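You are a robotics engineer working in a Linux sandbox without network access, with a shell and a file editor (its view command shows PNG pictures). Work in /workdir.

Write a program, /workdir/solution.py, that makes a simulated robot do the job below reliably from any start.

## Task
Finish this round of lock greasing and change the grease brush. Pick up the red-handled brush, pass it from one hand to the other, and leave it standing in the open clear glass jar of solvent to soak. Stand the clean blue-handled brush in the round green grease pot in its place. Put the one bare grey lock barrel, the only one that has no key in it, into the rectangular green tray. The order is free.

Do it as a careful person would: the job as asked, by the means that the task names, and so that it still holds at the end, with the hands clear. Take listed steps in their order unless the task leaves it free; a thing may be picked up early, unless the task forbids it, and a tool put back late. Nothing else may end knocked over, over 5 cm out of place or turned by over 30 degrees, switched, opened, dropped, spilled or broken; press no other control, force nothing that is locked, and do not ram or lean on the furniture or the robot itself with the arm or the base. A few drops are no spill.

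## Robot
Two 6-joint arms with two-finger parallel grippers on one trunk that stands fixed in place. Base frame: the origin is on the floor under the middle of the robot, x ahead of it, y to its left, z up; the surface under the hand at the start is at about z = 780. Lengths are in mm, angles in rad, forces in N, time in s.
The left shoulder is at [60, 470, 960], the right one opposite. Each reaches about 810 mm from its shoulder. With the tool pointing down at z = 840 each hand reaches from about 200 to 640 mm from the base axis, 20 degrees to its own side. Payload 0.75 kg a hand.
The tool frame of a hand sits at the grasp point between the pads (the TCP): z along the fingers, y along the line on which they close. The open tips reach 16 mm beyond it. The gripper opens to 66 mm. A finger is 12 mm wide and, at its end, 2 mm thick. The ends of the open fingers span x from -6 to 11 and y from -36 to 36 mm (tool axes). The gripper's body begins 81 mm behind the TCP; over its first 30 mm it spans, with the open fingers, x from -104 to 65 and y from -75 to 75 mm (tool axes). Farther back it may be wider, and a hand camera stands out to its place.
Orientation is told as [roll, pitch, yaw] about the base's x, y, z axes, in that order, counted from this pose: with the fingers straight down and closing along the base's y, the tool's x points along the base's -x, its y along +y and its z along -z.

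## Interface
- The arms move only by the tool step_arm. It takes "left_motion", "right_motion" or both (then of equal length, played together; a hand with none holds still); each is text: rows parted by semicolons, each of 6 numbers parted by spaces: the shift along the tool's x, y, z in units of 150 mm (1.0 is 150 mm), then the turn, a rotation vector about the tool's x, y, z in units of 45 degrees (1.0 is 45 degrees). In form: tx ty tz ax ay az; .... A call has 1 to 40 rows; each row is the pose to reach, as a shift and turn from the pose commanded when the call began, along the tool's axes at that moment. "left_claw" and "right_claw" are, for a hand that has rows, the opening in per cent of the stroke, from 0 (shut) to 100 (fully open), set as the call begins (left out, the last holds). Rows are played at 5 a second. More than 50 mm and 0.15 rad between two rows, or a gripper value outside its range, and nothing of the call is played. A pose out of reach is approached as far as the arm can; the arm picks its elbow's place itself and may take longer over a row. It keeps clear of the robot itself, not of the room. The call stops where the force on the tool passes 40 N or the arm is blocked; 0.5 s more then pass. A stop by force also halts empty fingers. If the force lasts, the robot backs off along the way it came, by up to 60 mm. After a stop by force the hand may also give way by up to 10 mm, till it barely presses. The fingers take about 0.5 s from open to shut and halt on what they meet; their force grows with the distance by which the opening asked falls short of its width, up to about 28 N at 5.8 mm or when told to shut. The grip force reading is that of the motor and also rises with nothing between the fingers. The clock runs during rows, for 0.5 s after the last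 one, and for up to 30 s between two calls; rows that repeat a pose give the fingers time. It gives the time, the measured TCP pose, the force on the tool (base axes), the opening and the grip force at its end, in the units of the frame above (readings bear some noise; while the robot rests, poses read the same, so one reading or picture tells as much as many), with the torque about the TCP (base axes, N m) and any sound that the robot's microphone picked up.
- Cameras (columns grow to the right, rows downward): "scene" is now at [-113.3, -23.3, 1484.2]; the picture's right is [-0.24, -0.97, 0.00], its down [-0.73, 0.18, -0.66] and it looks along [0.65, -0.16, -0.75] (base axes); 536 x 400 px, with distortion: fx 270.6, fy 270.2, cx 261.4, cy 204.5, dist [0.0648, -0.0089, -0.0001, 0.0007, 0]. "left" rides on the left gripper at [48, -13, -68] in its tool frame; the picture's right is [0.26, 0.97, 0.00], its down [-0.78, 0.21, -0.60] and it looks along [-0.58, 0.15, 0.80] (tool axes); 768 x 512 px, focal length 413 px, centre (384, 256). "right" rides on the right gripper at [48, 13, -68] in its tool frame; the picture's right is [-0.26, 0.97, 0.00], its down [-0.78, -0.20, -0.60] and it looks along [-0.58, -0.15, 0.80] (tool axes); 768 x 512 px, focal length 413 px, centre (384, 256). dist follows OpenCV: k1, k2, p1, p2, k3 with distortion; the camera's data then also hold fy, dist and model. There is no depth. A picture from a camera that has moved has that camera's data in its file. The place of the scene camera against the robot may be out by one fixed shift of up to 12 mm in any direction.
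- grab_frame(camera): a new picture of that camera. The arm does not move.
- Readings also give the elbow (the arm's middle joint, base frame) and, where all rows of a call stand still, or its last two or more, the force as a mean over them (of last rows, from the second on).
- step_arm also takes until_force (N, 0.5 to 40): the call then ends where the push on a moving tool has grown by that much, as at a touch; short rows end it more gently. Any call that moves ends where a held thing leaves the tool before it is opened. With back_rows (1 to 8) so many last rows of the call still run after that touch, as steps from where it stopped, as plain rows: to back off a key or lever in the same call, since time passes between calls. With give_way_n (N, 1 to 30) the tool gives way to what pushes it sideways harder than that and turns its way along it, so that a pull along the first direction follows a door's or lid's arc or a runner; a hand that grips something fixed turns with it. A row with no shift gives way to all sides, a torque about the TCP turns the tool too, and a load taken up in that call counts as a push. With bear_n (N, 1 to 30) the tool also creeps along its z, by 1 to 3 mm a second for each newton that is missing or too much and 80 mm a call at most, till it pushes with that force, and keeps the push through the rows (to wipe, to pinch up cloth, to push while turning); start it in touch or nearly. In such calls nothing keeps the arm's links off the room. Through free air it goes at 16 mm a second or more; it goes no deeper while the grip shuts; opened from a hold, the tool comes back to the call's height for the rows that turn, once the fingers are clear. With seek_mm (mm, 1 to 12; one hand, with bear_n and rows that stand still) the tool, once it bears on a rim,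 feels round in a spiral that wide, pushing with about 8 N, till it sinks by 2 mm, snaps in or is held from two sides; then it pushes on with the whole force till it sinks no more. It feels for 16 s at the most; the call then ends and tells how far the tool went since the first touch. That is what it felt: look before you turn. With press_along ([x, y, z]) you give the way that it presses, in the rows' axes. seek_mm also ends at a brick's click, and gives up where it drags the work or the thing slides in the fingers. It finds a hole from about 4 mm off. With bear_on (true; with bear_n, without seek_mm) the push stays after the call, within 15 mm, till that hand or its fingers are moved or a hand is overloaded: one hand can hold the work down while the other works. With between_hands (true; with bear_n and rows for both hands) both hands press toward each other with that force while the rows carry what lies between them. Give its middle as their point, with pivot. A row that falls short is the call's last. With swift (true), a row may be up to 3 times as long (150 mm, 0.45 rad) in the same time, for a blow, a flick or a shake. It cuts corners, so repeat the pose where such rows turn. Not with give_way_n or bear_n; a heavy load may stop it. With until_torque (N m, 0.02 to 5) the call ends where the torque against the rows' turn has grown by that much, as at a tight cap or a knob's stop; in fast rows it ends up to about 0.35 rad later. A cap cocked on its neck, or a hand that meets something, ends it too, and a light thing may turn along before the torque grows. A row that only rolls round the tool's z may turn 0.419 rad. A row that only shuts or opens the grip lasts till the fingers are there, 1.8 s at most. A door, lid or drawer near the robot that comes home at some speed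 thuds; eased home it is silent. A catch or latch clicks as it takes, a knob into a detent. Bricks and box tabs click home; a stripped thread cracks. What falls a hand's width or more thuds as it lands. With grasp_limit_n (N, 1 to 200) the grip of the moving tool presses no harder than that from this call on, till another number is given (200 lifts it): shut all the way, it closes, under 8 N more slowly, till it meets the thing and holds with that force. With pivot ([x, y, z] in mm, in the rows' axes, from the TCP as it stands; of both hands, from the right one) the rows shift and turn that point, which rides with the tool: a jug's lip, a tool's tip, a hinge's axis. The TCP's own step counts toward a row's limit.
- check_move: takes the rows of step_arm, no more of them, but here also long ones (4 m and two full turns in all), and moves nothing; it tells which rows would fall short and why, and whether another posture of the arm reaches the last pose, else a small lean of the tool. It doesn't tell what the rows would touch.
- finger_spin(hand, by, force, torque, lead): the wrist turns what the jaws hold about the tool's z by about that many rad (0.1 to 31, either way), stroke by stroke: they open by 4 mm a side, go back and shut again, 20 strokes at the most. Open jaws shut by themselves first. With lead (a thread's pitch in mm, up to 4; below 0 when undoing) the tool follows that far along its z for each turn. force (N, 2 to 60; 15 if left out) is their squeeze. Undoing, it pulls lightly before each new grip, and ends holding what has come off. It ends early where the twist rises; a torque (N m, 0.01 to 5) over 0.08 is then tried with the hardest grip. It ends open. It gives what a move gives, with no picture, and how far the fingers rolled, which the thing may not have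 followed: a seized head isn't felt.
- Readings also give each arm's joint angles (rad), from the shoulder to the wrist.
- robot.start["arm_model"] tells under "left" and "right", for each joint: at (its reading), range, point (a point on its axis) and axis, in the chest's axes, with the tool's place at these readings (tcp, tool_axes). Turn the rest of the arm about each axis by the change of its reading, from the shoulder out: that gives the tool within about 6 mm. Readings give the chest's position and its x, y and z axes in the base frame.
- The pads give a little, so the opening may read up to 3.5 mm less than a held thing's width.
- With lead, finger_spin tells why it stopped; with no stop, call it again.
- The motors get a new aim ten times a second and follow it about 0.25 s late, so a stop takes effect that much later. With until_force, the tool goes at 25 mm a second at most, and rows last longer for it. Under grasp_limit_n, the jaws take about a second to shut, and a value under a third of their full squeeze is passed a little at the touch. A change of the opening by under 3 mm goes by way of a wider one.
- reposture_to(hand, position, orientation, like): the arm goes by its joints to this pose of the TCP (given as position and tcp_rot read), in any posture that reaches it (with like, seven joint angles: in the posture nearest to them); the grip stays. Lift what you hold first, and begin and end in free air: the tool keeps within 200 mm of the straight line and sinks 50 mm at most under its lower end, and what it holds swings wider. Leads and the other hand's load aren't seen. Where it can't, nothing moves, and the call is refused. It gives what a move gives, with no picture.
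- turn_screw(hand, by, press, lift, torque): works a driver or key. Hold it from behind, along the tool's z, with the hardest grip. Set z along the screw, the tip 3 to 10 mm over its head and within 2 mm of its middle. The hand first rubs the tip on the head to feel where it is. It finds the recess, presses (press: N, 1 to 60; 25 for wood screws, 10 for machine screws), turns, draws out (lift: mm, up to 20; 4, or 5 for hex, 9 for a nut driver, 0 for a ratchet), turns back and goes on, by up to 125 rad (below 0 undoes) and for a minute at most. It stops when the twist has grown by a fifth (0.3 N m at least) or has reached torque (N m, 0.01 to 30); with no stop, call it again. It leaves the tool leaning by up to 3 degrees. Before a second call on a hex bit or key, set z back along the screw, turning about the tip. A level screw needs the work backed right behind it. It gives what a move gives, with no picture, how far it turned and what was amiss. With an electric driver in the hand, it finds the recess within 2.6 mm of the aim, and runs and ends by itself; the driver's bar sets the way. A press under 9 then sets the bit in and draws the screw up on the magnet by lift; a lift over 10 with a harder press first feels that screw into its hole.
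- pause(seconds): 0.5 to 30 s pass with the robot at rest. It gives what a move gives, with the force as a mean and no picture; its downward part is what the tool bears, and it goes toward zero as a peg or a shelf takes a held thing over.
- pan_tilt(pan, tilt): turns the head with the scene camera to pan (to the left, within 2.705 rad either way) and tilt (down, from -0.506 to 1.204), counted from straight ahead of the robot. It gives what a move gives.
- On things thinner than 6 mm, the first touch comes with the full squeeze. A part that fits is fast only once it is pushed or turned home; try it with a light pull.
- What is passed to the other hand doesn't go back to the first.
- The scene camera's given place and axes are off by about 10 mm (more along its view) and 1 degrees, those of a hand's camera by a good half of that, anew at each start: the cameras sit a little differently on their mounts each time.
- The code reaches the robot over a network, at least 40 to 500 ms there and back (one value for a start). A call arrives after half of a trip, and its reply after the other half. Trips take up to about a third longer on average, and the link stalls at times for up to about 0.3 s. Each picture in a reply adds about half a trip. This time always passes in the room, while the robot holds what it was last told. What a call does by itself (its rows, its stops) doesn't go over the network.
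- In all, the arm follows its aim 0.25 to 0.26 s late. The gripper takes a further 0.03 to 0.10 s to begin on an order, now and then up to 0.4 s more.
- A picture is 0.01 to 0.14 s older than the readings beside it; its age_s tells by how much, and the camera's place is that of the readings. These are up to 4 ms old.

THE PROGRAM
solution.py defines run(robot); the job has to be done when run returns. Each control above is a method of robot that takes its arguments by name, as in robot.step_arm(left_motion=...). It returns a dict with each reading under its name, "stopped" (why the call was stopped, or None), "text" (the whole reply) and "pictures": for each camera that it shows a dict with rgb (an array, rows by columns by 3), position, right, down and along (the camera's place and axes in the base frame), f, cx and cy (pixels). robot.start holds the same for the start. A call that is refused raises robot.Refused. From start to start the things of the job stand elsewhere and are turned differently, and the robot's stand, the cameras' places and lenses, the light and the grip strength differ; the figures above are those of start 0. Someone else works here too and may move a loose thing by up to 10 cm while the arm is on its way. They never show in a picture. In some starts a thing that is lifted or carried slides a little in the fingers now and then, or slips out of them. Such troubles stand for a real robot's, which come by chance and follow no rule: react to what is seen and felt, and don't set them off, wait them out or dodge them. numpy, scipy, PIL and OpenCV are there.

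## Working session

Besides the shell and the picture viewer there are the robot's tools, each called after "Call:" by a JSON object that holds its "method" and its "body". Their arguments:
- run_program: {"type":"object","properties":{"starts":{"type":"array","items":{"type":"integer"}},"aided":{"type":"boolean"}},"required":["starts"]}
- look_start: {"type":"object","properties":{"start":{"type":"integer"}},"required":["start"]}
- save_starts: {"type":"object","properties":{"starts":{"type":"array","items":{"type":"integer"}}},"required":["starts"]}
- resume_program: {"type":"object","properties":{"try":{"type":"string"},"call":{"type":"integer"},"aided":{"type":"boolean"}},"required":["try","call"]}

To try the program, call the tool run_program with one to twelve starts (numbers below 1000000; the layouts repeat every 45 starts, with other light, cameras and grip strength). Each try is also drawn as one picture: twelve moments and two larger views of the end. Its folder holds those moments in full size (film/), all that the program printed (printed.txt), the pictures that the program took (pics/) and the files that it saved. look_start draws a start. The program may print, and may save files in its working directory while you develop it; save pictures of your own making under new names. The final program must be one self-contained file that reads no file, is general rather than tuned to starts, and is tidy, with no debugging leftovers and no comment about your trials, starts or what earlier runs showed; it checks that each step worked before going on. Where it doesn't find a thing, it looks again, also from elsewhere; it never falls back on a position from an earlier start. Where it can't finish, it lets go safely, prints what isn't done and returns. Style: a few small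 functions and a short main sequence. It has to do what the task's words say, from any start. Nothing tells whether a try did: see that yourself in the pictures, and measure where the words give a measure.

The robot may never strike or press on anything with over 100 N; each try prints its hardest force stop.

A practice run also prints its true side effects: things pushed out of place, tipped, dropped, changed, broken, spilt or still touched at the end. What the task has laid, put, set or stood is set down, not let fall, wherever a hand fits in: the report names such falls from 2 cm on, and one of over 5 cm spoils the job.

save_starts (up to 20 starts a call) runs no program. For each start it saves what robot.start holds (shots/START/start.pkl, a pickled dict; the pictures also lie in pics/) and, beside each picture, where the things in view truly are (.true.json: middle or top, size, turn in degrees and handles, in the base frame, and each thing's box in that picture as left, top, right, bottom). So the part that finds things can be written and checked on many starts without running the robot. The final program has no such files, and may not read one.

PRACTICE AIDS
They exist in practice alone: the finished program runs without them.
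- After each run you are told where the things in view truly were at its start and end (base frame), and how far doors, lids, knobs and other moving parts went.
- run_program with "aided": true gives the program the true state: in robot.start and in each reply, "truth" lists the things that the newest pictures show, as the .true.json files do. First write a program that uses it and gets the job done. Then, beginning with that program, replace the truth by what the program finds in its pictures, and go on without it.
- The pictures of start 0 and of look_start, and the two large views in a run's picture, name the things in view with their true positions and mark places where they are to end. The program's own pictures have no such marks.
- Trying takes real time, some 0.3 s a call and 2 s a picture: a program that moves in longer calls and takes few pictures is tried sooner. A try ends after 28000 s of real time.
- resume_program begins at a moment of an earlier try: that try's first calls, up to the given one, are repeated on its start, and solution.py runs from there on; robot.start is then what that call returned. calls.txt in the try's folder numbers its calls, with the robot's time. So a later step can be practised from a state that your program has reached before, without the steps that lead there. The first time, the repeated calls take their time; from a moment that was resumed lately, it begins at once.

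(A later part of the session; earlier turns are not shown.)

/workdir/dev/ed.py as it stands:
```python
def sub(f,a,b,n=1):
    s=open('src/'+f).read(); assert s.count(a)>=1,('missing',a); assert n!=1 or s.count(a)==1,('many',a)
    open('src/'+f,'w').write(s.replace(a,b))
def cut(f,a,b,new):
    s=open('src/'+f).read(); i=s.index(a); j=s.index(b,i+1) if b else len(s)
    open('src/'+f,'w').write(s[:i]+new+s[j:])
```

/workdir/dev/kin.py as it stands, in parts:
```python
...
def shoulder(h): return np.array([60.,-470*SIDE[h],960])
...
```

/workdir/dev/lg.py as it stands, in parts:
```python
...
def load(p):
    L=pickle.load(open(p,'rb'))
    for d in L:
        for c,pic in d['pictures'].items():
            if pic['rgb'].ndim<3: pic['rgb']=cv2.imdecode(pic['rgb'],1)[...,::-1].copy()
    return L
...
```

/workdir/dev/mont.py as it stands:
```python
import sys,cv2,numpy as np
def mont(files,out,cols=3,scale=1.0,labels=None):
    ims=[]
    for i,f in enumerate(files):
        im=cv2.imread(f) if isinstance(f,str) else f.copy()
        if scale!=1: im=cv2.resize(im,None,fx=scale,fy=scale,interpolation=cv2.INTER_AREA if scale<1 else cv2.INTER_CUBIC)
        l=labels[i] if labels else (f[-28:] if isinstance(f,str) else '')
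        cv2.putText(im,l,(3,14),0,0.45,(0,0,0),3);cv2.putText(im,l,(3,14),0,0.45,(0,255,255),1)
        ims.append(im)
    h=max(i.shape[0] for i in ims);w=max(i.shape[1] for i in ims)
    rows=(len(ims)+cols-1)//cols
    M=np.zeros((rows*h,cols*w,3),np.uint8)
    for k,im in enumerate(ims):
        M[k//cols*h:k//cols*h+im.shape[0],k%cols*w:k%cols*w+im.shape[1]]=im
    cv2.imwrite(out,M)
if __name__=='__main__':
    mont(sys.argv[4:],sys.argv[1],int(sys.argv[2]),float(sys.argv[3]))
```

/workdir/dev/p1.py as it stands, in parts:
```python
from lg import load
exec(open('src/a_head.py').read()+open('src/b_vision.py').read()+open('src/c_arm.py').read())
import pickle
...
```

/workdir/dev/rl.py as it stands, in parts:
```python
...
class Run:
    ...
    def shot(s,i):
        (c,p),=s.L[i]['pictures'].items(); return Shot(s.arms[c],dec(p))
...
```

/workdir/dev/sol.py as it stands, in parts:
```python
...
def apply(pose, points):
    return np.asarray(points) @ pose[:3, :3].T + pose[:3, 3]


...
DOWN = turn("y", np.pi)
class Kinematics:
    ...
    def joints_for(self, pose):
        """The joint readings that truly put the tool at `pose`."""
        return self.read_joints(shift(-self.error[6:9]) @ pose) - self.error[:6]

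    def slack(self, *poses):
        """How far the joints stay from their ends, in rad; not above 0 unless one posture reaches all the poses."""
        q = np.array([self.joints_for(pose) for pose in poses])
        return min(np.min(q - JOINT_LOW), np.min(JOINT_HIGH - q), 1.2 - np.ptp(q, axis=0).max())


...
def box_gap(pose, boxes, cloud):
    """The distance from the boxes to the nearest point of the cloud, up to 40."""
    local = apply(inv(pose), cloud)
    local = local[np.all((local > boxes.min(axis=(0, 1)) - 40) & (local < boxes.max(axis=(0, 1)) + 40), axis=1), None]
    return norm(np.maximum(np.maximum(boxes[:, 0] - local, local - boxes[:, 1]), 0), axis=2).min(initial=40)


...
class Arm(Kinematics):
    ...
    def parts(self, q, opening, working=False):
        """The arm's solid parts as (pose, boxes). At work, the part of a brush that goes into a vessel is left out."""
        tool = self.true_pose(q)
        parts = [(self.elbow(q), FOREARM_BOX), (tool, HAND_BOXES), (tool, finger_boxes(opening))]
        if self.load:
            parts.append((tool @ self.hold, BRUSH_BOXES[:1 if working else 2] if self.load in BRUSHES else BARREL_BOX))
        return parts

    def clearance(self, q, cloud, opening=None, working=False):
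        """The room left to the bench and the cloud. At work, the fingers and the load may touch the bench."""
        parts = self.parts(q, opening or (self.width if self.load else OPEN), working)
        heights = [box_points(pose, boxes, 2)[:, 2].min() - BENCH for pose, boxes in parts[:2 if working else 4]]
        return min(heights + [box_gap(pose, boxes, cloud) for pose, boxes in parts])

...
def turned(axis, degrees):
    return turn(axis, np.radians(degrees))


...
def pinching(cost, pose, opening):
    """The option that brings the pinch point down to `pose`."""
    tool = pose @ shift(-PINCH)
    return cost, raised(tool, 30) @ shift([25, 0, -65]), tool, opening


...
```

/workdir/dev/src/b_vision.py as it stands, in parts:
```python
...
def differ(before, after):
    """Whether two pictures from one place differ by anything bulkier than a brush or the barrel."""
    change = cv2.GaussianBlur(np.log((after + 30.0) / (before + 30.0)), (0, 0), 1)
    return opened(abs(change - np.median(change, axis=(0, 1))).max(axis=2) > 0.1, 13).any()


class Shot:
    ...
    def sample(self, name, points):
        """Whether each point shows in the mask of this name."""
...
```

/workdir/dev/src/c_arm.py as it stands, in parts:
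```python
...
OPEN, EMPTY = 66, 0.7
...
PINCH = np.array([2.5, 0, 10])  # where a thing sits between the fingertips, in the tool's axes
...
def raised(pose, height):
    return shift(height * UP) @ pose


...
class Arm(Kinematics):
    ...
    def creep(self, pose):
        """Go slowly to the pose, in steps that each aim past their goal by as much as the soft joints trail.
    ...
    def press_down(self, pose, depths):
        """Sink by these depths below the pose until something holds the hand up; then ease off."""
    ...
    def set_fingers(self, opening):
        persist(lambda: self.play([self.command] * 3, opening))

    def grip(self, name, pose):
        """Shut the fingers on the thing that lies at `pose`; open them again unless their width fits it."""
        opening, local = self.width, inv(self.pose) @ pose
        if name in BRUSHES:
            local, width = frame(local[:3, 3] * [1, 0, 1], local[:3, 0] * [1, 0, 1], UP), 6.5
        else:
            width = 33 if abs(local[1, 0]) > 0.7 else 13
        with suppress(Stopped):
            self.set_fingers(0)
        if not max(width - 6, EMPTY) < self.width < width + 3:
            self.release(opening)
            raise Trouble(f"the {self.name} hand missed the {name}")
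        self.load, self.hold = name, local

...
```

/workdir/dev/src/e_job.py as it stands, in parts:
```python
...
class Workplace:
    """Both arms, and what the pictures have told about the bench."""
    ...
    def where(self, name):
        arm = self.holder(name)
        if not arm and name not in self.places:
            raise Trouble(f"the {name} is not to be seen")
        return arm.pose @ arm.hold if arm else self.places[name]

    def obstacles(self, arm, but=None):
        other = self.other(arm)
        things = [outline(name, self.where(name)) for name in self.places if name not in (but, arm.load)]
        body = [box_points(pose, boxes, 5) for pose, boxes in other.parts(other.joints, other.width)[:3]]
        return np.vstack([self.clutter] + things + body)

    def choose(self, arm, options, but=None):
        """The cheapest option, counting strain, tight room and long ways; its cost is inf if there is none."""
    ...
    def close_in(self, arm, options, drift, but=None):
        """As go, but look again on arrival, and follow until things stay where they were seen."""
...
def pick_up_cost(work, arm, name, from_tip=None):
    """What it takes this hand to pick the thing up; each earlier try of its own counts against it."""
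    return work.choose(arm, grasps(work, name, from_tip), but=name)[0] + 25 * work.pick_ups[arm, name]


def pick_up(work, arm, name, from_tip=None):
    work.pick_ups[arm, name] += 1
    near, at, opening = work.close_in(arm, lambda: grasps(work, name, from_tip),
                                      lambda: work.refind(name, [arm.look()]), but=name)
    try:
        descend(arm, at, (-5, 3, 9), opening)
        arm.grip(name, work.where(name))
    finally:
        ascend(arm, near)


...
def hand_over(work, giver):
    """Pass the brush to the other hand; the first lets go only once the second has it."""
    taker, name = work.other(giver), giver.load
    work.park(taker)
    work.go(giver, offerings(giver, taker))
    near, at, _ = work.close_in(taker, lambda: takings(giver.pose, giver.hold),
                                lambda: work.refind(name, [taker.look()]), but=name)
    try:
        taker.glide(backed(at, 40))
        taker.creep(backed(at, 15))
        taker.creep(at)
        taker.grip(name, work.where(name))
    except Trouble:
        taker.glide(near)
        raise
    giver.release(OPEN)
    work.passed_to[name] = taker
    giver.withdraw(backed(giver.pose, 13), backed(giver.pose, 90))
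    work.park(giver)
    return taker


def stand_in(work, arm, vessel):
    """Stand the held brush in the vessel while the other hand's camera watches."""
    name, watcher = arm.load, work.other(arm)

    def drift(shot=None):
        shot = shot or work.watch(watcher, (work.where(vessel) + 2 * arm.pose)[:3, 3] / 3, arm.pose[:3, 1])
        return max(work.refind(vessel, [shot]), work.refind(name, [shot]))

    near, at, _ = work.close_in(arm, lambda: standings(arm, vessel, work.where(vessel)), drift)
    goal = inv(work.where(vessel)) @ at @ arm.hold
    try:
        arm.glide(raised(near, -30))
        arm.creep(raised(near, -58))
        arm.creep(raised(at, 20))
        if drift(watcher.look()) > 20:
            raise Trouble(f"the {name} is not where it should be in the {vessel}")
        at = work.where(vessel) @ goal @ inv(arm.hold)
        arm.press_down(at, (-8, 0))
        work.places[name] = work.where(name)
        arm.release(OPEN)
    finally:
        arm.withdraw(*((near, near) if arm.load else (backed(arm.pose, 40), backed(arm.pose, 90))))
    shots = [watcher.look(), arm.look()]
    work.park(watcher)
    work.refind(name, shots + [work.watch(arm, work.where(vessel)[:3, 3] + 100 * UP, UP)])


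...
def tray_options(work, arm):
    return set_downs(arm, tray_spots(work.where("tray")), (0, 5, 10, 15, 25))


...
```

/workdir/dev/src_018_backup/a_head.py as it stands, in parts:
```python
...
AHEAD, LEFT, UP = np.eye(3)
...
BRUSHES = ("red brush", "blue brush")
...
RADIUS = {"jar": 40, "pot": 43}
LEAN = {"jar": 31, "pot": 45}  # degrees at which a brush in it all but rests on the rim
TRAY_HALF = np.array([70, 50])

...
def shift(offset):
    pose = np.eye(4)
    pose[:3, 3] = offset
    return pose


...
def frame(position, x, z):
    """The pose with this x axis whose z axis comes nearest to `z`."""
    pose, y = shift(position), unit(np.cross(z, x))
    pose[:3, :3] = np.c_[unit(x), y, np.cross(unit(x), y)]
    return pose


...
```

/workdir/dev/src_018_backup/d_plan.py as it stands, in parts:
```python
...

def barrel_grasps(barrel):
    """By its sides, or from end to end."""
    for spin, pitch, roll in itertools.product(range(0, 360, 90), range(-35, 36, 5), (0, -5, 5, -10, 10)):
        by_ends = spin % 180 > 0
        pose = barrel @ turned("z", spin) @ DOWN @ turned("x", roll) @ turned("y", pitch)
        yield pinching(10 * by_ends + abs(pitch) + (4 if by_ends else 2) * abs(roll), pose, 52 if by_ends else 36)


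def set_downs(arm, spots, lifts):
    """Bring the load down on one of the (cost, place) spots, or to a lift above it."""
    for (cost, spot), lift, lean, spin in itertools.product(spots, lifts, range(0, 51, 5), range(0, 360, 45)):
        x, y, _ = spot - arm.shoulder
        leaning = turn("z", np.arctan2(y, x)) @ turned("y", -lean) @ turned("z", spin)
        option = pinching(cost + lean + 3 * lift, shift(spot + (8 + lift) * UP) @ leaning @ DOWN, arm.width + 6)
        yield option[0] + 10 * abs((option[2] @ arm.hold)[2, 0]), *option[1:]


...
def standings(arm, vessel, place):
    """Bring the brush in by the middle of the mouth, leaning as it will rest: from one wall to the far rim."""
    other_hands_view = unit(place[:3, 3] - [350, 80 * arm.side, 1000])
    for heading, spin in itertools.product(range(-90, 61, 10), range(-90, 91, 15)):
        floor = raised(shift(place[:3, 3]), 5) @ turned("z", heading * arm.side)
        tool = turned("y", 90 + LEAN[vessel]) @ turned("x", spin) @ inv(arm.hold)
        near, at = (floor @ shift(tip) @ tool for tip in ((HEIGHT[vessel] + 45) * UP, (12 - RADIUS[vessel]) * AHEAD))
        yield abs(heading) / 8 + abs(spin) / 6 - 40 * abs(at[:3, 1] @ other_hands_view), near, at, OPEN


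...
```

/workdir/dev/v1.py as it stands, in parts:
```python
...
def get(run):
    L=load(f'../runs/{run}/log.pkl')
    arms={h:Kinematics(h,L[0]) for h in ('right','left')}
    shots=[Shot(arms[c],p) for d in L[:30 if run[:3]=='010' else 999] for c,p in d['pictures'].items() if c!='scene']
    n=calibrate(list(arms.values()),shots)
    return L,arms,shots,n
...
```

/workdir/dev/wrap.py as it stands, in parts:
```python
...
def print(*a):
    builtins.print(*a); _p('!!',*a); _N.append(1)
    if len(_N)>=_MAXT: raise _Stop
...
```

View /workdir/pics/m1.png

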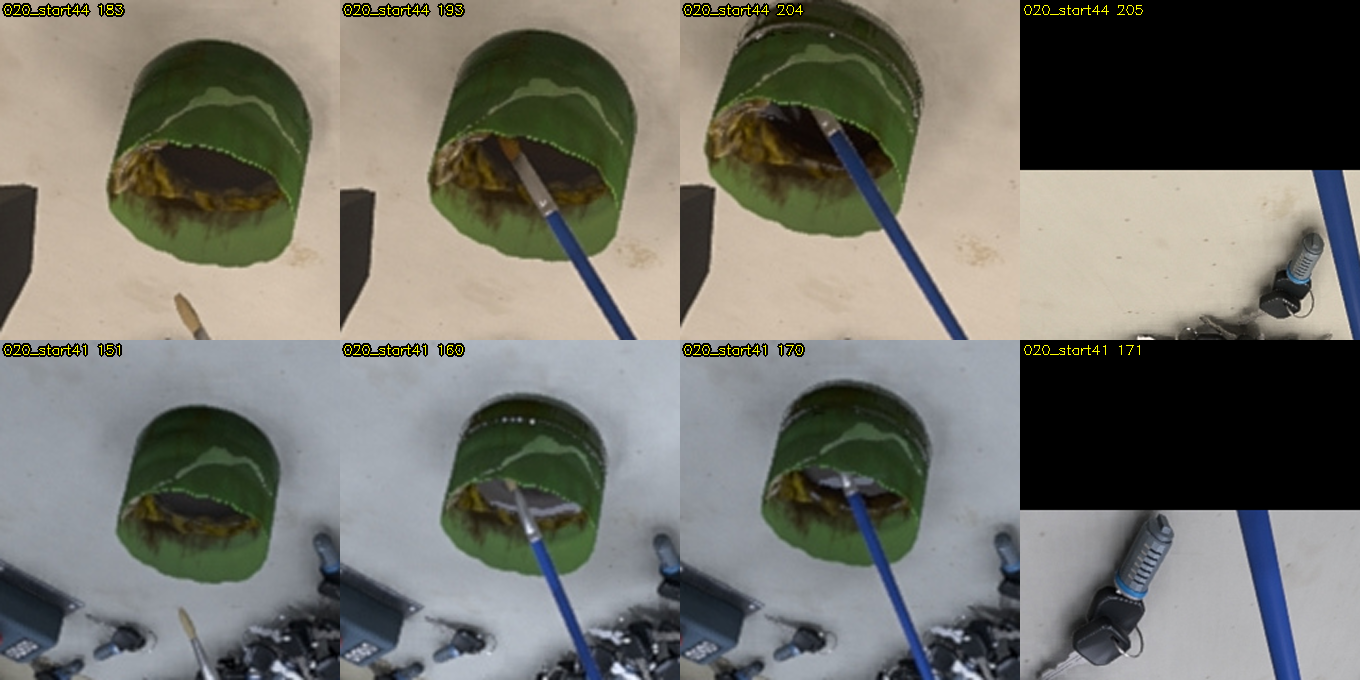

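```bash
cd /workdir/dev; cat > v6.py <<'EOF'
import pickle,glob,sys,numpy as np
for f in sorted(sum((glob.glob(f'/workdir/runs/{a}/log.pkl') for a in sys.argv[1:]),[])):
    L=pickle.load(open(f,'rb')); T={}; S=[]
    for d in L:
        for t in d.get('truth') or []: T[t['name']]=t
        S.append(dict(T))
    held=[i for i,d in enumerate(L) if any(a[1]=='blue brush' for a in d.get('arms',{}).values())]
    if not held: continue
    i=held[-1]
    while i>0 and not any(k.endswith('claw') for k in L[i]['kw']): i-=1
    def st(k):
        b,p=S[k]['clean brush'],S[k]['grease pot']; h=b['foot_top_z'][1]-b['foot_top_z'][0]; el=np.arcsin(np.clip((h-4)/261,0,1))
        a=np.radians(b['yaw']); tip=np.array(b['centre'][:2])+130.5*np.cos(el)*np.array([np.cos(a),np.sin(a)])-p['centre'][:2]
        return f"lean{90-np.degrees(el):.0f} r{tip@[np.cos(a),np.sin(a)]:.0f} z{b['foot_top_z'][0]-780:.0f} dir{(b['yaw']-p['yaw'])%360:.0f}"
    p0=S[held[0]]['grease pot']['centre'];p1=S[-1]['grease pot']['centre']
    print(f.split('/')[-2].replace('_start','/'),st(i-1),'>',st(-1),f'mv{np.hypot(p0[0]-p1[0],p0[1]-p1[1]):.0f}')
EOF
python3 v6.py '00[5-9]*' '01*' '02*' 2>&1 | sort -t r -k4 | awk '{d=substr($5,4); print d,$0}' | sort -n | cut -d' ' -f2-
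```

```text
018/18 lean44 r27 z1 dir10 > lean48 r35 z1 dir10 mv0
018/15 lean44 r28 z1 dir46 > lean48 r35 z1 dir46 mv0
017/13 lean43 r1 z113 dir55 > lean48 r36 z1 dir56 mv0
019/31 lean43 r28 z3 dir70 > lean47 r35 z1 dir79 mv0
015/0 lean81 r-15 z-1 dir72 > lean84 r38 z56 dir67 mv1
016/23 lean39 r-9 z102 dir77 > lean39 r-9 z102 dir77 mv0
019/27 lean44 r25 z1 dir78 > lean48 r35 z1 dir81 mv1
016/5 lean43 r-4 z109 dir85 > lean48 r35 z1 dir80 mv1
019/22 lean44 r27 z1 dir85 > lean48 r35 z1 dir86 mv0
018/14 lean44 r29 z1 dir87 > lean48 r35 z1 dir90 mv0
019/26 lean44 r29 z1 dir88 > lean48 r35 z1 dir89 mv0
019/28 lean43 r25 z1 dir88 > lean48 r35 z1 dir89 mv0
017/7 lean43 r-3 z109 dir91 > lean48 r35 z1 dir93 mv0
020/42 lean43 r27 z1 dir109 > lean48 r36 z1 dir111 mv0
020/37 lean43 r25 z1 dir110 > lean48 r35 z1 dir112 mv0
015/2 lean12 r8 z100 dir131 > lean48 r35 z1 dir125 mv0
019/8 lean45 r29 z6 dir138 > lean48 r36 z2 dir138 mv0
015/1 lean11 r4 z120 dir153 > lean48 r35 z1 dir144 mv0
016/38 lean44 r-2 z109 dir161 > lean47 r34 z1 dir160 mv0
020/43 lean44 r24 z1 dir166 > lean47 r32 z1 dir165 mv5
018/11 lean45 r24 z3 dir173 > lean46 r29 z1 dir170 mv12
020/34 lean43 r24 z1 dir173 > lean46 r31 z1 dir172 mv5
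017/11 lean43 r-1 z107 dir174 > lean45 r27 z1 dir169 mv6
020/32 lean43 r18 z3 dir174 > lean43 r23 z1 dir172 mv3
017/16 lean44 r0 z111 dir183 > lean42 r22 z1 dir177 mv5
020/41 lean47 r24 z6 dir195 > lean44 r25 z2 dir190 mv23
020/44 lean51 r16 z20 dir200 > lean44 r25 z2 dir202 mv37
020/36 lean44 r23 z2 dir205 > lean45 r32 z1 dir280 mv16
019/21 lean44 r29 z1 dir230 > lean48 r35 z1 dir231 mv1
019/30 lean46 r31 z1 dir242 > lean48 r35 z1 dir241 mv2
017/4 lean43 r-3 z115 dir244 > lean47 r34 z1 dir253 mv0
018/17 lean45 r30 z1 dir254 > lean48 r35 z1 dir255 mv0
017/9 lean44 r2 z104 dir255 > lean47 r35 z1 dir271 mv0
018/19 lean44 r29 z1 dir258 > lean48 r35 z1 dir263 mv0
018/12 lean45 r30 z2 dir262 > lean47 r34 z1 dir261 mv0
020/35 lean44 r31 z1 dir266 > lean48 r35 z1 dir269 mv0
019/20 lean44 r31 z1 dir268 > lean48 r35 z1 dir270 mv0
020/33 lean45 r27 z2 dir276 > lean46 r33 z1 dir275 mv0
018/10 lean44 r28 z1 dir277 > lean48 r35 z1 dir277 mv0
020/39 lean45 r27 z2 dir277 > lean47 r34 z1 dir277 mv1
019/25 lean44 r29 z1 dir278 > lean48 r35 z1 dir279 mv0
019/29 lean44 r28 z1 dir284 > lean48 r36 z1 dir284 mv0
019/24 lean44 r26 z1 dir297 > lean48 r35 z1 dir297 mv0
017/6 lean44 r-1 z112 dir313 > lean48 r35 z1 dir320 mv0
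016/3 lean42 r-1 z107 dir321 > lean42 r-2 z107 dir321 mv0
017/3 lean43 r-5 z111 dir339 > lean47 r34 z1 dir350 mv0
```

```bash
cd /workdir/dev; cat > g1.py <<'EOF'
from rl import *
def work_of(n,at=None):
    R=Run(n); i=at or next(i for i,d in enumerate(R.L) if d.get('places')); W=Workplace(R); W.arms=[R.arms['left'],R.arms['right']]; W.places=dict(R.at(i))
    W.clutter,W.free_spots=pickle.load(open(f'/workdir/runs/{n}/clutter.pkl','rb')); return R,W
if __name__=='__main__':
    R,W=work_of('020_start40'); print({k:v[:3,3] for k,v in W.places.items()}, np.degrees(W.arms[1].error[:6]))
    arm=W.arms[1]; cloud=W.obstacles(arm,'barrel'); B=W.places['barrel']; res=[]
    for spin,obl,pitch,roll in itertools.product(range(0,360,90),(0,-10,10,-20,20,-30,30,-40,40),range(-55,56,5),(0,-5,5,-10,10,-15,15,-20,20)):
        ends=spin%180>0
        if ends and (abs(obl)>10 or abs(roll)>10): continue
        _,near,at,o=pinching(0,B@turned('z',spin+obl)@DOWN@turned('x',roll)@turned('y',pitch),46 if ends else 28+abs(obl)/4)
        s=arm.slack(near,at)
        if s>0:
            q=arm.joints_for(at); res.append((round(arm.clearance(q,cloud,o,True),1),round(arm.clearance(arm.joints_for(near),cloud),1),spin,obl,pitch,roll,round(s,2),[round(box_gap(p,b,cloud)) for p,b in arm.parts(q,o,True)]))
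    for r in sorted(res,reverse=True)[:25]: print(*r)
    print(len(res))
    ims=[]
    for i in R.pics[:12]:
        sh=R.shot(i); p=apply(inv(sh.camera),B[:3,3])@sh.lens.T; u,v=p[:2]/p[2]
        if sh.sample('seen',B[None,:3,3])[0]: ims.append(sh.rgb[...,::-1])
    mont(ims[:4],'/workdir/pics/m1.png',2,0.8,['']*4)
EOF
python3 g1.py
```

```text
{'red brush': array([295.9,  -7.9, 785.6]), 'blue brush': array([486.5, -32.3, 783.5]), 'jar': array([455., 268., 780.]), 'pot': array([ 595., -174.,  780.]), 'tray': array([622., 102., 780.]), 'barrel': array([614., -90., 786.])} [ 1.1  0.3 -0.3 -3.5  0.9 -1.7]
8.3 40.0 180 30 -40 -20 0.06 [40, 19, 8]
5.3 40.0 180 40 -45 -10 0.03 [40, 13, 8]
4.4 40.0 180 30 -35 -20 0.08 [40, 12, 4]
4.2 38.8 180 40 -40 -10 0.03 [40, 9, 4]
4.1 40.0 180 20 -25 -20 0.0 [40, 11, 4]
3.9 18.5 0 30 35 20 0.08 [40, 7, 4]
3.8 24.1 0 40 40 10 0.03 [40, 5, 4]
3.0 40.0 180 40 -45 -15 0.09 [40, 12, 4]
0.8 40.0 180 40 -45 -20 0.14 [40, 13, 4]
0.8 40.0 180 30 -45 -20 0.02 [40, 18, 12]
0.4 38.2 180 40 -40 -15 0.11 [40, 5, 0]
0.4 37.6 180 40 -40 -20 0.16 [40, 5, 0]
0.4 19.2 0 40 40 15 0.1 [40, 5, 0]
0.0 40.0 180 30 -30 -20 0.1 [40, 5, 0]
0.0 40.0 180 20 -20 -20 0.02 [40, 5, 0]
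0.0 40.0 180 -10 10 -20 0.06 [40, 0, 0]
0.0 40.0 180 -20 20 -15 0.05 [40, 0, 0]
0.0 40.0 180 -20 20 -20 0.14 [40, 0, 0]
0.0 40.0 180 -20 15 -20 0.11 [40, 0, 0]
0.0 40.0 180 -20 10 -20 0.07 [40, 0, 0]
0.0 40.0 180 -30 30 -5 0.0 [40, 0, 0]
0.0 40.0 180 -30 25 -10 0.06 [40, 0, 0]
0.0 40.0 180 -30 25 -15 0.14 [40, 0, 0]
0.0 40.0 180 -30 25 -20 0.2 [40, 0, 0]
0.0 40.0 180 -30 20 -15 0.1 [40, 0, 0]
402
```

View /workdir/pics/m1.png

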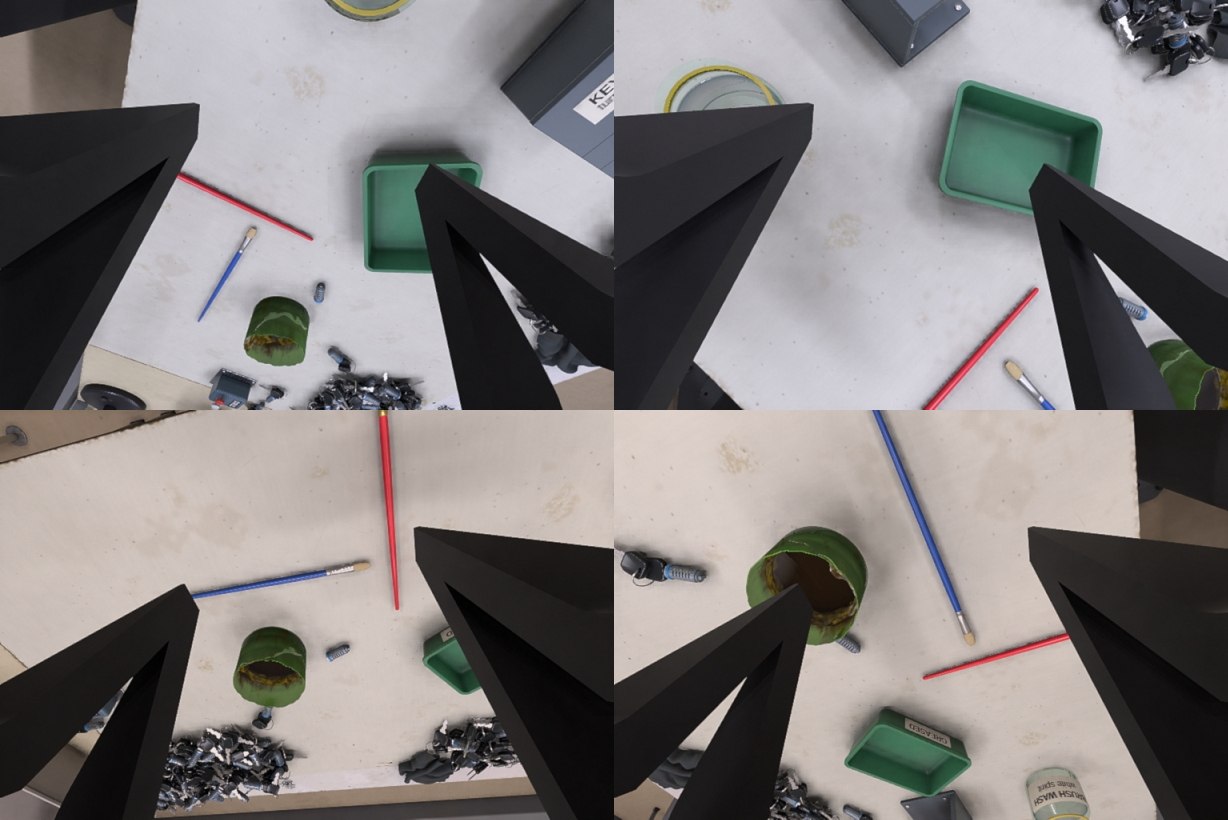

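```bash
cd /workdir/dev; cat > /tmp/e.py <<'EOF'
from ed import *
cut('d_plan.py','def barrel_grasps','def set_downs','''def barrel_grasps(barrel):
    """From end to end, or by its sides, where fingers that shut askew turn it into line."""
    skews = (0, -15, 15, -30, 30, -40, 40, 90)
    for spin, skew, pitch, roll in itertools.product((0, 180), skews, range(-45, 46, 5), range(-20, 21, 5)):
        cost, opening = (10 + roll**2 / 2, 52) if skew == 90 else (1.5 * abs(skew) + roll**2 / 5, 36)
        pose = barrel @ turned("z", spin + skew) @ DOWN @ turned("x", roll) @ turned("y", pitch)
        yield pinching(cost + abs(pitch), pose, opening)


''')
sub('b_vision.py','> 0.1, 13)','> 0.1, 15)')
sub('a_head.py','''LEAN = {"jar": 31, "pot": 45}  # degrees at which a brush in it all but rests on the rim
''','''TIP_OFFSET = {"jar": 28, "pot": 21}  # how far off the middle a brush's tip is set down; grease narrows the pot
LEAN = {"jar": 31, "pot": 40}  # degrees at which that brush all but rests on the far rim
''')
sub('d_plan.py','(12 - RADIUS[vessel]) * AHEAD','-TIP_OFFSET[vessel] * AHEAD')
sub('e_job.py','''        arm.creep(raised(at, 20))
''','''        arm.creep(raised(drawn_out(at, 24), 8))
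''')
sub('e_job.py','''        arm.press_down(at, (-8, 0))
''','''        arm.creep(drawn_out(at, 13))
        arm.press_down(at, (0,))
''')
sub('e_job.py','''    near, at, _ = work.close_in(arm, lambda: standings''','''    def drawn_out(pose, way):
        return pose @ shift(-way * arm.hold[:3, 0])

    near, at, _ = work.close_in(arm, lambda: standings''')
sub('e_job.py','''        arm.grip(name, work.where(name))
    finally:''','''        if abs(at[2, 1]) > 0.15:  # the lower fingertip holds a canted hand up until it is nearly shut
            arm.set_fingers(opening - 14)
            arm.press_down(at, (0, 4))
        arm.grip(name, work.where(name), opening)
    finally:''')
sub('e_job.py','taker.grip(name, work.where(name))','taker.grip(name, work.where(name), OPEN)')
sub('c_arm.py','def grip(self, name, pose):','def grip(self, name, pose, opening):')
sub('c_arm.py','opening, local = self.width, inv(self.pose) @ pose','local = inv(self.pose) @ pose')
sub('c_arm.py','''        if name in BRUSHES:
            local, width = frame(local[:3, 3] * [1, 0, 1], local[:3, 0] * [1, 0, 1], UP), 6.5
        else:
            width = 33 if abs(local[1, 0]) > 0.7 else 13
''','''        if abs(local[1, 0]) > 0.85:
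            width = 33
        else:
            local, width = frame(local[:3, 3] * [1, 0, 1], local[:3, 0] * [1, 0, 1], UP), 6.5 if name in BRUSHES else 13
''')
EOF
PYTHONPATH=. python3 /tmp/e.py; ./build.sh
cat > g2.py <<'EOF'
from g1 import *
runs={}
for f in sorted(glob.glob('/workdir/runs/0[12]*/clutter.pkl')):
    n=f.split('/')[-2]
    if n>='015': runs[int(n.split('start')[1])%45]=n
errs=[[a[0] for a in pickle.load(open(f'/workdir/runs/{n}/log.pkl','rb'))[-1]['arms'].values()] for n in runs.values()]
rng=np.random.default_rng(0)
for k in (map(int,sys.argv[2:]) if len(sys.argv)>2 else sorted(runs)):
    R,W=work_of(runs[k]); P0=dict(W.places); C0=W.clutter; rows=[]
    T={}
    for d in R.L[:31]:
        for t in d.get('truth') or []: T.setdefault(t['name'],t)
    off=np.r_[np.array(T['grease pot']['centre'][:2])-P0['pot'][:2,3],0]
    for rep in range(int(sys.argv[1])):
        for a,e in zip(W.arms,errs[rng.integers(len(errs))]): a.error=e; a.joints=a.home
        o=off+np.r_[rng.normal(0,4,2),0]; W.clutter=C0+o
        W.places={n:shift(o+np.r_[rng.normal(0,1.5,2),0])@p@turned('z',rng.normal(0,3) if n in('tray','barrel') else 0) for n,p in P0.items()}
        L,Rr=W.arms
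        b=min(pick_up_cost(W,a,'barrel') for a in W.arms); r=pick_up_cost(W,Rr,'red brush',110); u=pick_up_cost(W,Rr,'blue brush',155)
        a=min(W.arms,key=lambda a:norm(W.places['tray'][:2,3]-a.shoulder[:2])); a.load,a.hold,a.width='barrel',shift(PINCH),12.4
        t=W.choose(a,tray_options(W,a))[0]; a.load=None;a.width=66
        s=[]
        for a,n,v in((L,'red brush','jar'),(Rr,'blue brush','pot')):
            a.load,a.hold=n,shift([160,0,8]); s.append(W.choose(a,standings(a,v,W.places[v]))[0]); a.load=None
        rows.append([b,t,r,u,*s])
    rows=np.array(rows); print(k,*[f'{np.median(c):.0f}/{c.max():.0f}'+(f'({np.isinf(c).sum()})' if np.isinf(c).any() else '') for c in rows.T],flush=True)
EOF
(OMP_NUM_THREADS=1 timeout 3000 python3 g2.py 8 > /tmp/g2.txt 2>&1 &); OMP_NUM_THREADS=1 python3 g2.py 30 40
```

```text
1085 sol.py
40 190/260 52/58 16/20 13/14 -22/-21 -22/-20
```

Call:
{"method": "run_program", "body": {"starts": [40,41,44,36,32,23], "aided": true}}

```text
start 40: the program ran to its end; ended at 548 s after 250 calls; force stops 0; side effects: none; picture: runs/021_start40/film.png
truly, at the start (base frame, mm): grease brush middle [429.0, -3.0, 784.0], turned 180.0 degrees; wash jar middle [459.0, 270.0, 821.0], turned -11.0 degrees; clean brush middle [490.0, -159.0, 784.0], turned 90.0 degrees; grease pot middle [596.0, -171.0, 814.0], turned -3.0 degrees; lock barrel middle [616.0, -86.0, 786.0], turned 112.0 degrees; parts tray middle [625.0, 104.0, 797.0], turned -55.0 degrees; sample key middle [660.0, 290.0, 855.0], turned 90.0 degrees; test lock middle [660.0, 296.0, 832.0], turned to 0.0 degrees (shut 0.0, open 90.0)
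truly, at the end (base frame, mm): grease brush middle [502.0, 263.0, 892.0], turned 174.0 degrees; wash jar middle [459.0, 270.0, 821.0], turned -11.0 degrees; clean brush middle [661.0, -175.0, 878.0], turned 179.0 degrees; grease pot middle [596.0, -171.0, 814.0], turned -3.0 degrees; parts tray middle [623.0, 109.0, 797.0], turned -55.0 degrees; zero key middle [604.0, -464.0, 830.0], slid to -0.0 (shut 0.0, open 6.0)
truly, parts that move: test lock turns from 0 (shut) to 90 (open) degrees: 0 at the start, 0 to 0 on the way, 0 at the end; spare key turns from -30 (shut) to 150 (open) degrees: -0 at the start, -0 to -0 on the way, -0 at the end; grease pump slides from 0 (shut) to 22 (open) mm: -0 at the start, -0 to -0 on the way, -0 at the end; zero key slides from 0 (shut) to 6 (open) mm: -0 at the start, -0 to -0 on the way, -0 at the end; count key slides from 0 (shut) to 6 (open) mm: -0 at the start, -0 to -0 on the way, -0 at the end
Looking again: the left hand has no reach or room for its next step.

start 41: the program ran to its end; ended at 321 s after 175 calls; force stops 0; side effects: none; picture: runs/021_start41/film.png
truly, at the start (base frame, mm): grease brush middle [369.0, -19.0, 784.0], turned -66.0 degrees; wash jar middle [501.0, 165.0, 821.0], turned 164.0 degrees; clean brush middle [474.0, -214.0, 784.0], turned 87.0 degrees; grease pot middle [611.0, -264.0, 814.0], turned -14.0 degrees; lock barrel middle [616.0, -136.0, 786.0], turned 112.0 degrees; parts tray middle [609.0, -15.0, 797.0], turned -35.0 degrees
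truly, at the end (base frame, mm): grease brush middle [542.0, 152.0, 892.0], turned 166.0 degrees; wash jar middle [501.0, 165.0, 821.0], turned 164.0 degrees; clean brush middle [672.0, -243.0, 874.0], turned -158.0 degrees; grease pot middle [612.0, -264.0, 814.0], turned -16.0 degrees; lock barrel middle [612.0, -10.0, 790.0], turned 38.0 degrees; parts tray middle [609.0, -15.0, 797.0], turned -35.0 degrees
truly, parts that move: test lock turns from 0 (shut) to 90 (open) degrees: 0 at the start, 0 to 0 on the way, 0 at the end; spare key turns from -30 (shut) to 150 (open) degrees: -0 at the start, -0 to -0 on the way, -0 at the end; grease pump slides from 0 (shut) to 22 (open) mm: -0 at the start, -0 to -0 on the way, -0 at the end; zero key slides from 0 (shut) to 6 (open) mm: -0 at the start, -0 to -0 on the way, -0 at the end; count key slides from 0 (shut) to 6 (open) mm: -0 at the start, -0 to -0 on the way, -0 at the end

start 44: the program ran to its end; ended at 401 s after 210 calls; force stops 0; side effects: none; picture: runs/021_start44/film.png
truly, at the start (base frame, mm): grease brush middle [294.0, -138.0, 784.0], turned 91.0 degrees; wash jar middle [416.0, 175.0, 821.0], turned 37.0 degrees; clean brush middle [337.0, -182.0, 784.0], turned 92.0 degrees; grease pot middle [479.0, -246.0, 814.0], turned -20.0 degrees; lock barrel middle [566.0, -136.0, 786.0], turned 112.0 degrees; parts tray middle [555.0, 91.0, 797.0], turned -76.0 degrees; sample key middle [610.0, 240.0, 855.0], turned 90.0 degrees; test lock middle [610.0, 246.0, 832.0], turned to 0.0 degrees (shut 0.0, open 90.0)
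truly, at the end (base frame, mm): grease brush middle [459.0, 176.0, 891.0], turned -180.0 degrees; wash jar middle [416.0, 175.0, 821.0], turned 37.0 degrees; clean brush middle [543.0, -247.0, 879.0], turned 180.0 degrees; grease pot middle [479.0, -246.0, 814.0], turned -20.0 degrees; lock barrel middle [555.0, 110.0, 790.0], turned -172.0 degrees; parts tray middle [556.0, 92.0, 797.0], turned -76.0 degrees; zero key middle [554.0, -514.0, 830.0], slid to -0.0 (shut 0.0, open 6.0); count key middle [554.0, -543.0, 830.0], slid to -0.0 (shut 0.0, open 6.0); grease pump middle [657.0, 550.0, 976.0], slid to -0.0 (shut 0.0, open 22.0)
truly, parts that move: test lock turns from 0 (shut) to 90 (open) degrees: 0 at the start, 0 to 0 on the way, 0 at the end; grease pump slides from 0 (shut) to 22 (open) mm: -0 at the start, -0 to -0 on the way, -0 at the end; spare key turns from -30 (shut) to 150 (open) degrees: -0 at the start, -0 to -0 on the way, -0 at the end; zero key slides from 0 (shut) to 6 (open) mm: -0 at the start, -0 to -0 on the way, -0 at the end; count key slides from 0 (shut) to 6 (open) mm: -0 at the start, -0 to -0 on the way, -0 at the end

start 36: the program ran to its end; ended at 409 s after 208 calls; force stops 2, the hardest at 40 N; side effects: none; picture: runs/021_start36/film.png
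truly, at the start (base frame, mm): grease brush middle [389.0, -106.0, 784.0], turned -97.0 degrees; wash jar middle [385.0, 159.0, 821.0], turned 47.0 degrees; clean brush middle [480.0, -141.0, 784.0], turned -87.0 degrees; grease pot middle [552.0, -241.0, 814.0], turned 4.0 degrees; lock barrel middle [566.0, -136.0, 786.0], turned 112.0 degrees; parts tray middle [612.0, -26.0, 797.0], turned 100.0 degrees; zero key middle [554.0, -514.0, 830.0], slid to -0.0 (shut 0.0, open 6.0); count key middle [554.0, -543.0, 830.0], slid to -0.0 (shut 0.0, open 6.0); lock set middle [695.0, -286.0, 789.0], turned 150.0 degrees; key pair middle [744.0, -348.0, 809.0], turned 79.0 degrees; lock set middle [647.0, -502.0, 786.0], turned -95.0 degrees; lock set middle [750.0, -401.0, 812.0], turned -51.0 degrees; lock set middle [737.0, -386.0, 794.0], turned -80.0 degrees; lock set middle [754.0, -328.0, 799.0], turned 4.0 degrees; key pair middle [774.0, -344.0, 803.0], turned 29.0 degrees; sample key middle [610.0, 240.0, 855.0], turned 90.0 degrees
truly, at the end (base frame, mm): grease brush middle [428.0, 159.0, 891.0], turned 179.0 degrees; wash jar middle [385.0, 159.0, 821.0], turned 47.0 degrees; clean brush middle [620.0, -251.0, 882.0], turned 178.0 degrees; grease pot middle [554.0, -241.0, 814.0], turned 4.0 degrees; lock barrel middle [637.0, -57.0, 790.0], turned 82.0 degrees; parts tray middle [613.0, -24.0, 797.0], turned 101.0 degrees; zero key middle [554.0, -514.0, 830.0], slid to -0.0 (shut 0.0, open 6.0); count key middle [554.0, -543.0, 830.0], slid to -0.0 (shut 0.0, open 6.0)
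truly, parts that move: zero key slides from 0 (shut) to 6 (open) mm: -0 at the start, -0 to -0 on the way, -0 at the end; count key slides from 0 (shut) to 6 (open) mm: -0 at the start, -0 to -0 on the way, -0 at the end; grease pump slides from 0 (shut) to 22 (open) mm: -0 at the start, -0 to -0 on the way, -0 at the end; test lock turns from 0 (shut) to 90 (open) degrees: 0 at the start, 0 to 0 on the way, 0 at the end; spare key turns from -30 (shut) to 150 (open) degrees: -0 at the start, -0 to -0 on the way, -0 at the end
Looking again: the right arm was stopped.

start 32: the program ran to its end; ended at 429 s after 216 calls; force stops 0; side effects: none; picture: runs/021_start32/film.png
truly, at the start (base frame, mm): grease brush middle [356.0, -162.0, 784.0], turned 89.0 degrees; wash jar middle [500.0, 163.0, 821.0], turned -104.0 degrees; clean brush middle [410.0, -179.0, 784.0], turned -89.0 degrees; grease pot middle [559.0, -259.0, 814.0], turned 1.0 degrees; lock barrel middle [566.0, -136.0, 786.0], turned 112.0 degrees; parts tray middle [660.0, -100.0, 797.0], turned 79.0 degrees; sample key middle [610.0, 240.0, 855.0], turned 90.0 degrees; test lock middle [610.0, 246.0, 832.0], turned to 0.0 degrees (shut 0.0, open 90.0)
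truly, at the end (base frame, mm): grease brush middle [543.0, 165.0, 891.0], turned -179.0 degrees; wash jar middle [500.0, 163.0, 821.0], turned -104.0 degrees; clean brush middle [624.0, -259.0, 877.0], turned -178.0 degrees; grease pot middle [558.0, -259.0, 814.0], turned 1.0 degrees; lock barrel middle [707.0, -171.0, 790.0], turned -72.0 degrees; parts tray middle [729.0, -151.0, 797.0], turned 77.0 degrees; zero key middle [554.0, -514.0, 830.0], slid to -0.0 (shut 0.0, open 6.0); count key middle [554.0, -543.0, 830.0], slid to -0.0 (shut 0.0, open 6.0)
truly, parts that move: test lock turns from 0 (shut) to 90 (open) degrees: 0 at the start, 0 to 0 on the way, 0 at the end; spare key turns from -30 (shut) to 150 (open) degrees: -0 at the start, -0 to -0 on the way, -0 at the end; grease pump slides from 0 (shut) to 22 (open) mm: -0 at the start, -0 to -0 on the way, -0 at the end; zero key slides from 0 (shut) to 6 (open) mm: -0 at the start, -0 to -0 on the way, -0 at the end; count key slides from 0 (shut) to 6 (open) mm: -0 at the start, -0 to -0 on the way, -0 at the end

start 23: the program ran to its end; ended at 391 s after 185 calls; force stops 0; side effects: none; picture: runs/021_start23/film.png
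truly, at the start (base frame, mm): grease brush middle [353.0, -134.0, 784.0], turned 118.0 degrees; wash jar middle [648.0, 92.0, 821.0], turned 89.0 degrees; clean brush middle [471.0, -162.0, 784.0], turned 97.0 degrees; grease pot middle [518.0, -362.0, 814.0], turned 94.0 degrees; lock barrel middle [566.0, -186.0, 786.0], turned 112.0 degrees; parts tray middle [639.0, -77.0, 797.0], turned 19.0 degrees; count key middle [554.0, -593.0, 830.0], slid to -0.0 (shut 0.0, open 6.0); lock set middle [695.0, -336.0, 789.0], turned 150.0 degrees; key pair middle [744.0, -398.0, 809.0], turned 79.0 degrees; lock set middle [647.0, -552.0, 786.0], turned -95.0 degrees; sample key middle [610.0, 190.0, 855.0], turned 90.0 degrees; lock set middle [750.0, -451.0, 812.0], turned -51.0 degrees; lock set middle [737.0, -436.0, 794.0], turned -80.0 degrees; lock set middle [754.0, -378.0, 799.0], turned 4.0 degrees; test lock middle [610.0, 196.0, 832.0], turned to 0.0 degrees (shut 0.0, open 90.0); key pair middle [774.0, -394.0, 803.0], turned 29.0 degrees
truly, at the end (base frame, mm): grease brush middle [681.0, 120.0, 891.0], turned -139.0 degrees; wash jar middle [648.0, 92.0, 821.0], turned 89.0 degrees; clean brush middle [578.0, -347.0, 871.0], turned -160.0 degrees; grease pot middle [518.0, -362.0, 814.0], turned 94.0 degrees; lock barrel middle [639.0, -76.0, 790.0], turned 125.0 degrees; parts tray middle [635.0, -80.0, 797.0], turned 19.0 degrees; zero key middle [554.0, -564.0, 830.0], slid to -0.0 (shut 0.0, open 6.0); grease pump middle [657.0, 500.0, 976.0], slid to -0.0 (shut 0.0, open 22.0); count key middle [554.0, -593.0, 830.0], slid to -0.0 (shut 0.0, open 6.0)
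truly, parts that move: count key slides from 0 (shut) to 6 (open) mm: -0 at the start, -0 to -0 on the way, -0 at the end; test lock turns from 0 (shut) to 90 (open) degrees: 0 at the start, 0 to 0 on the way, 0 at the end; grease pump slides from 0 (shut) to 22 (open) mm: -0 at the start, -0 to -0 on the way, -0 at the end; spare key turns from -30 (shut) to 150 (open) degrees: -0 at the start, -0 to -0 on the way, -0 at the end; zero key slides from 0 (shut) to 6 (open) mm: -0 at the start, -0 to -0 on the way, -0 at the end
```

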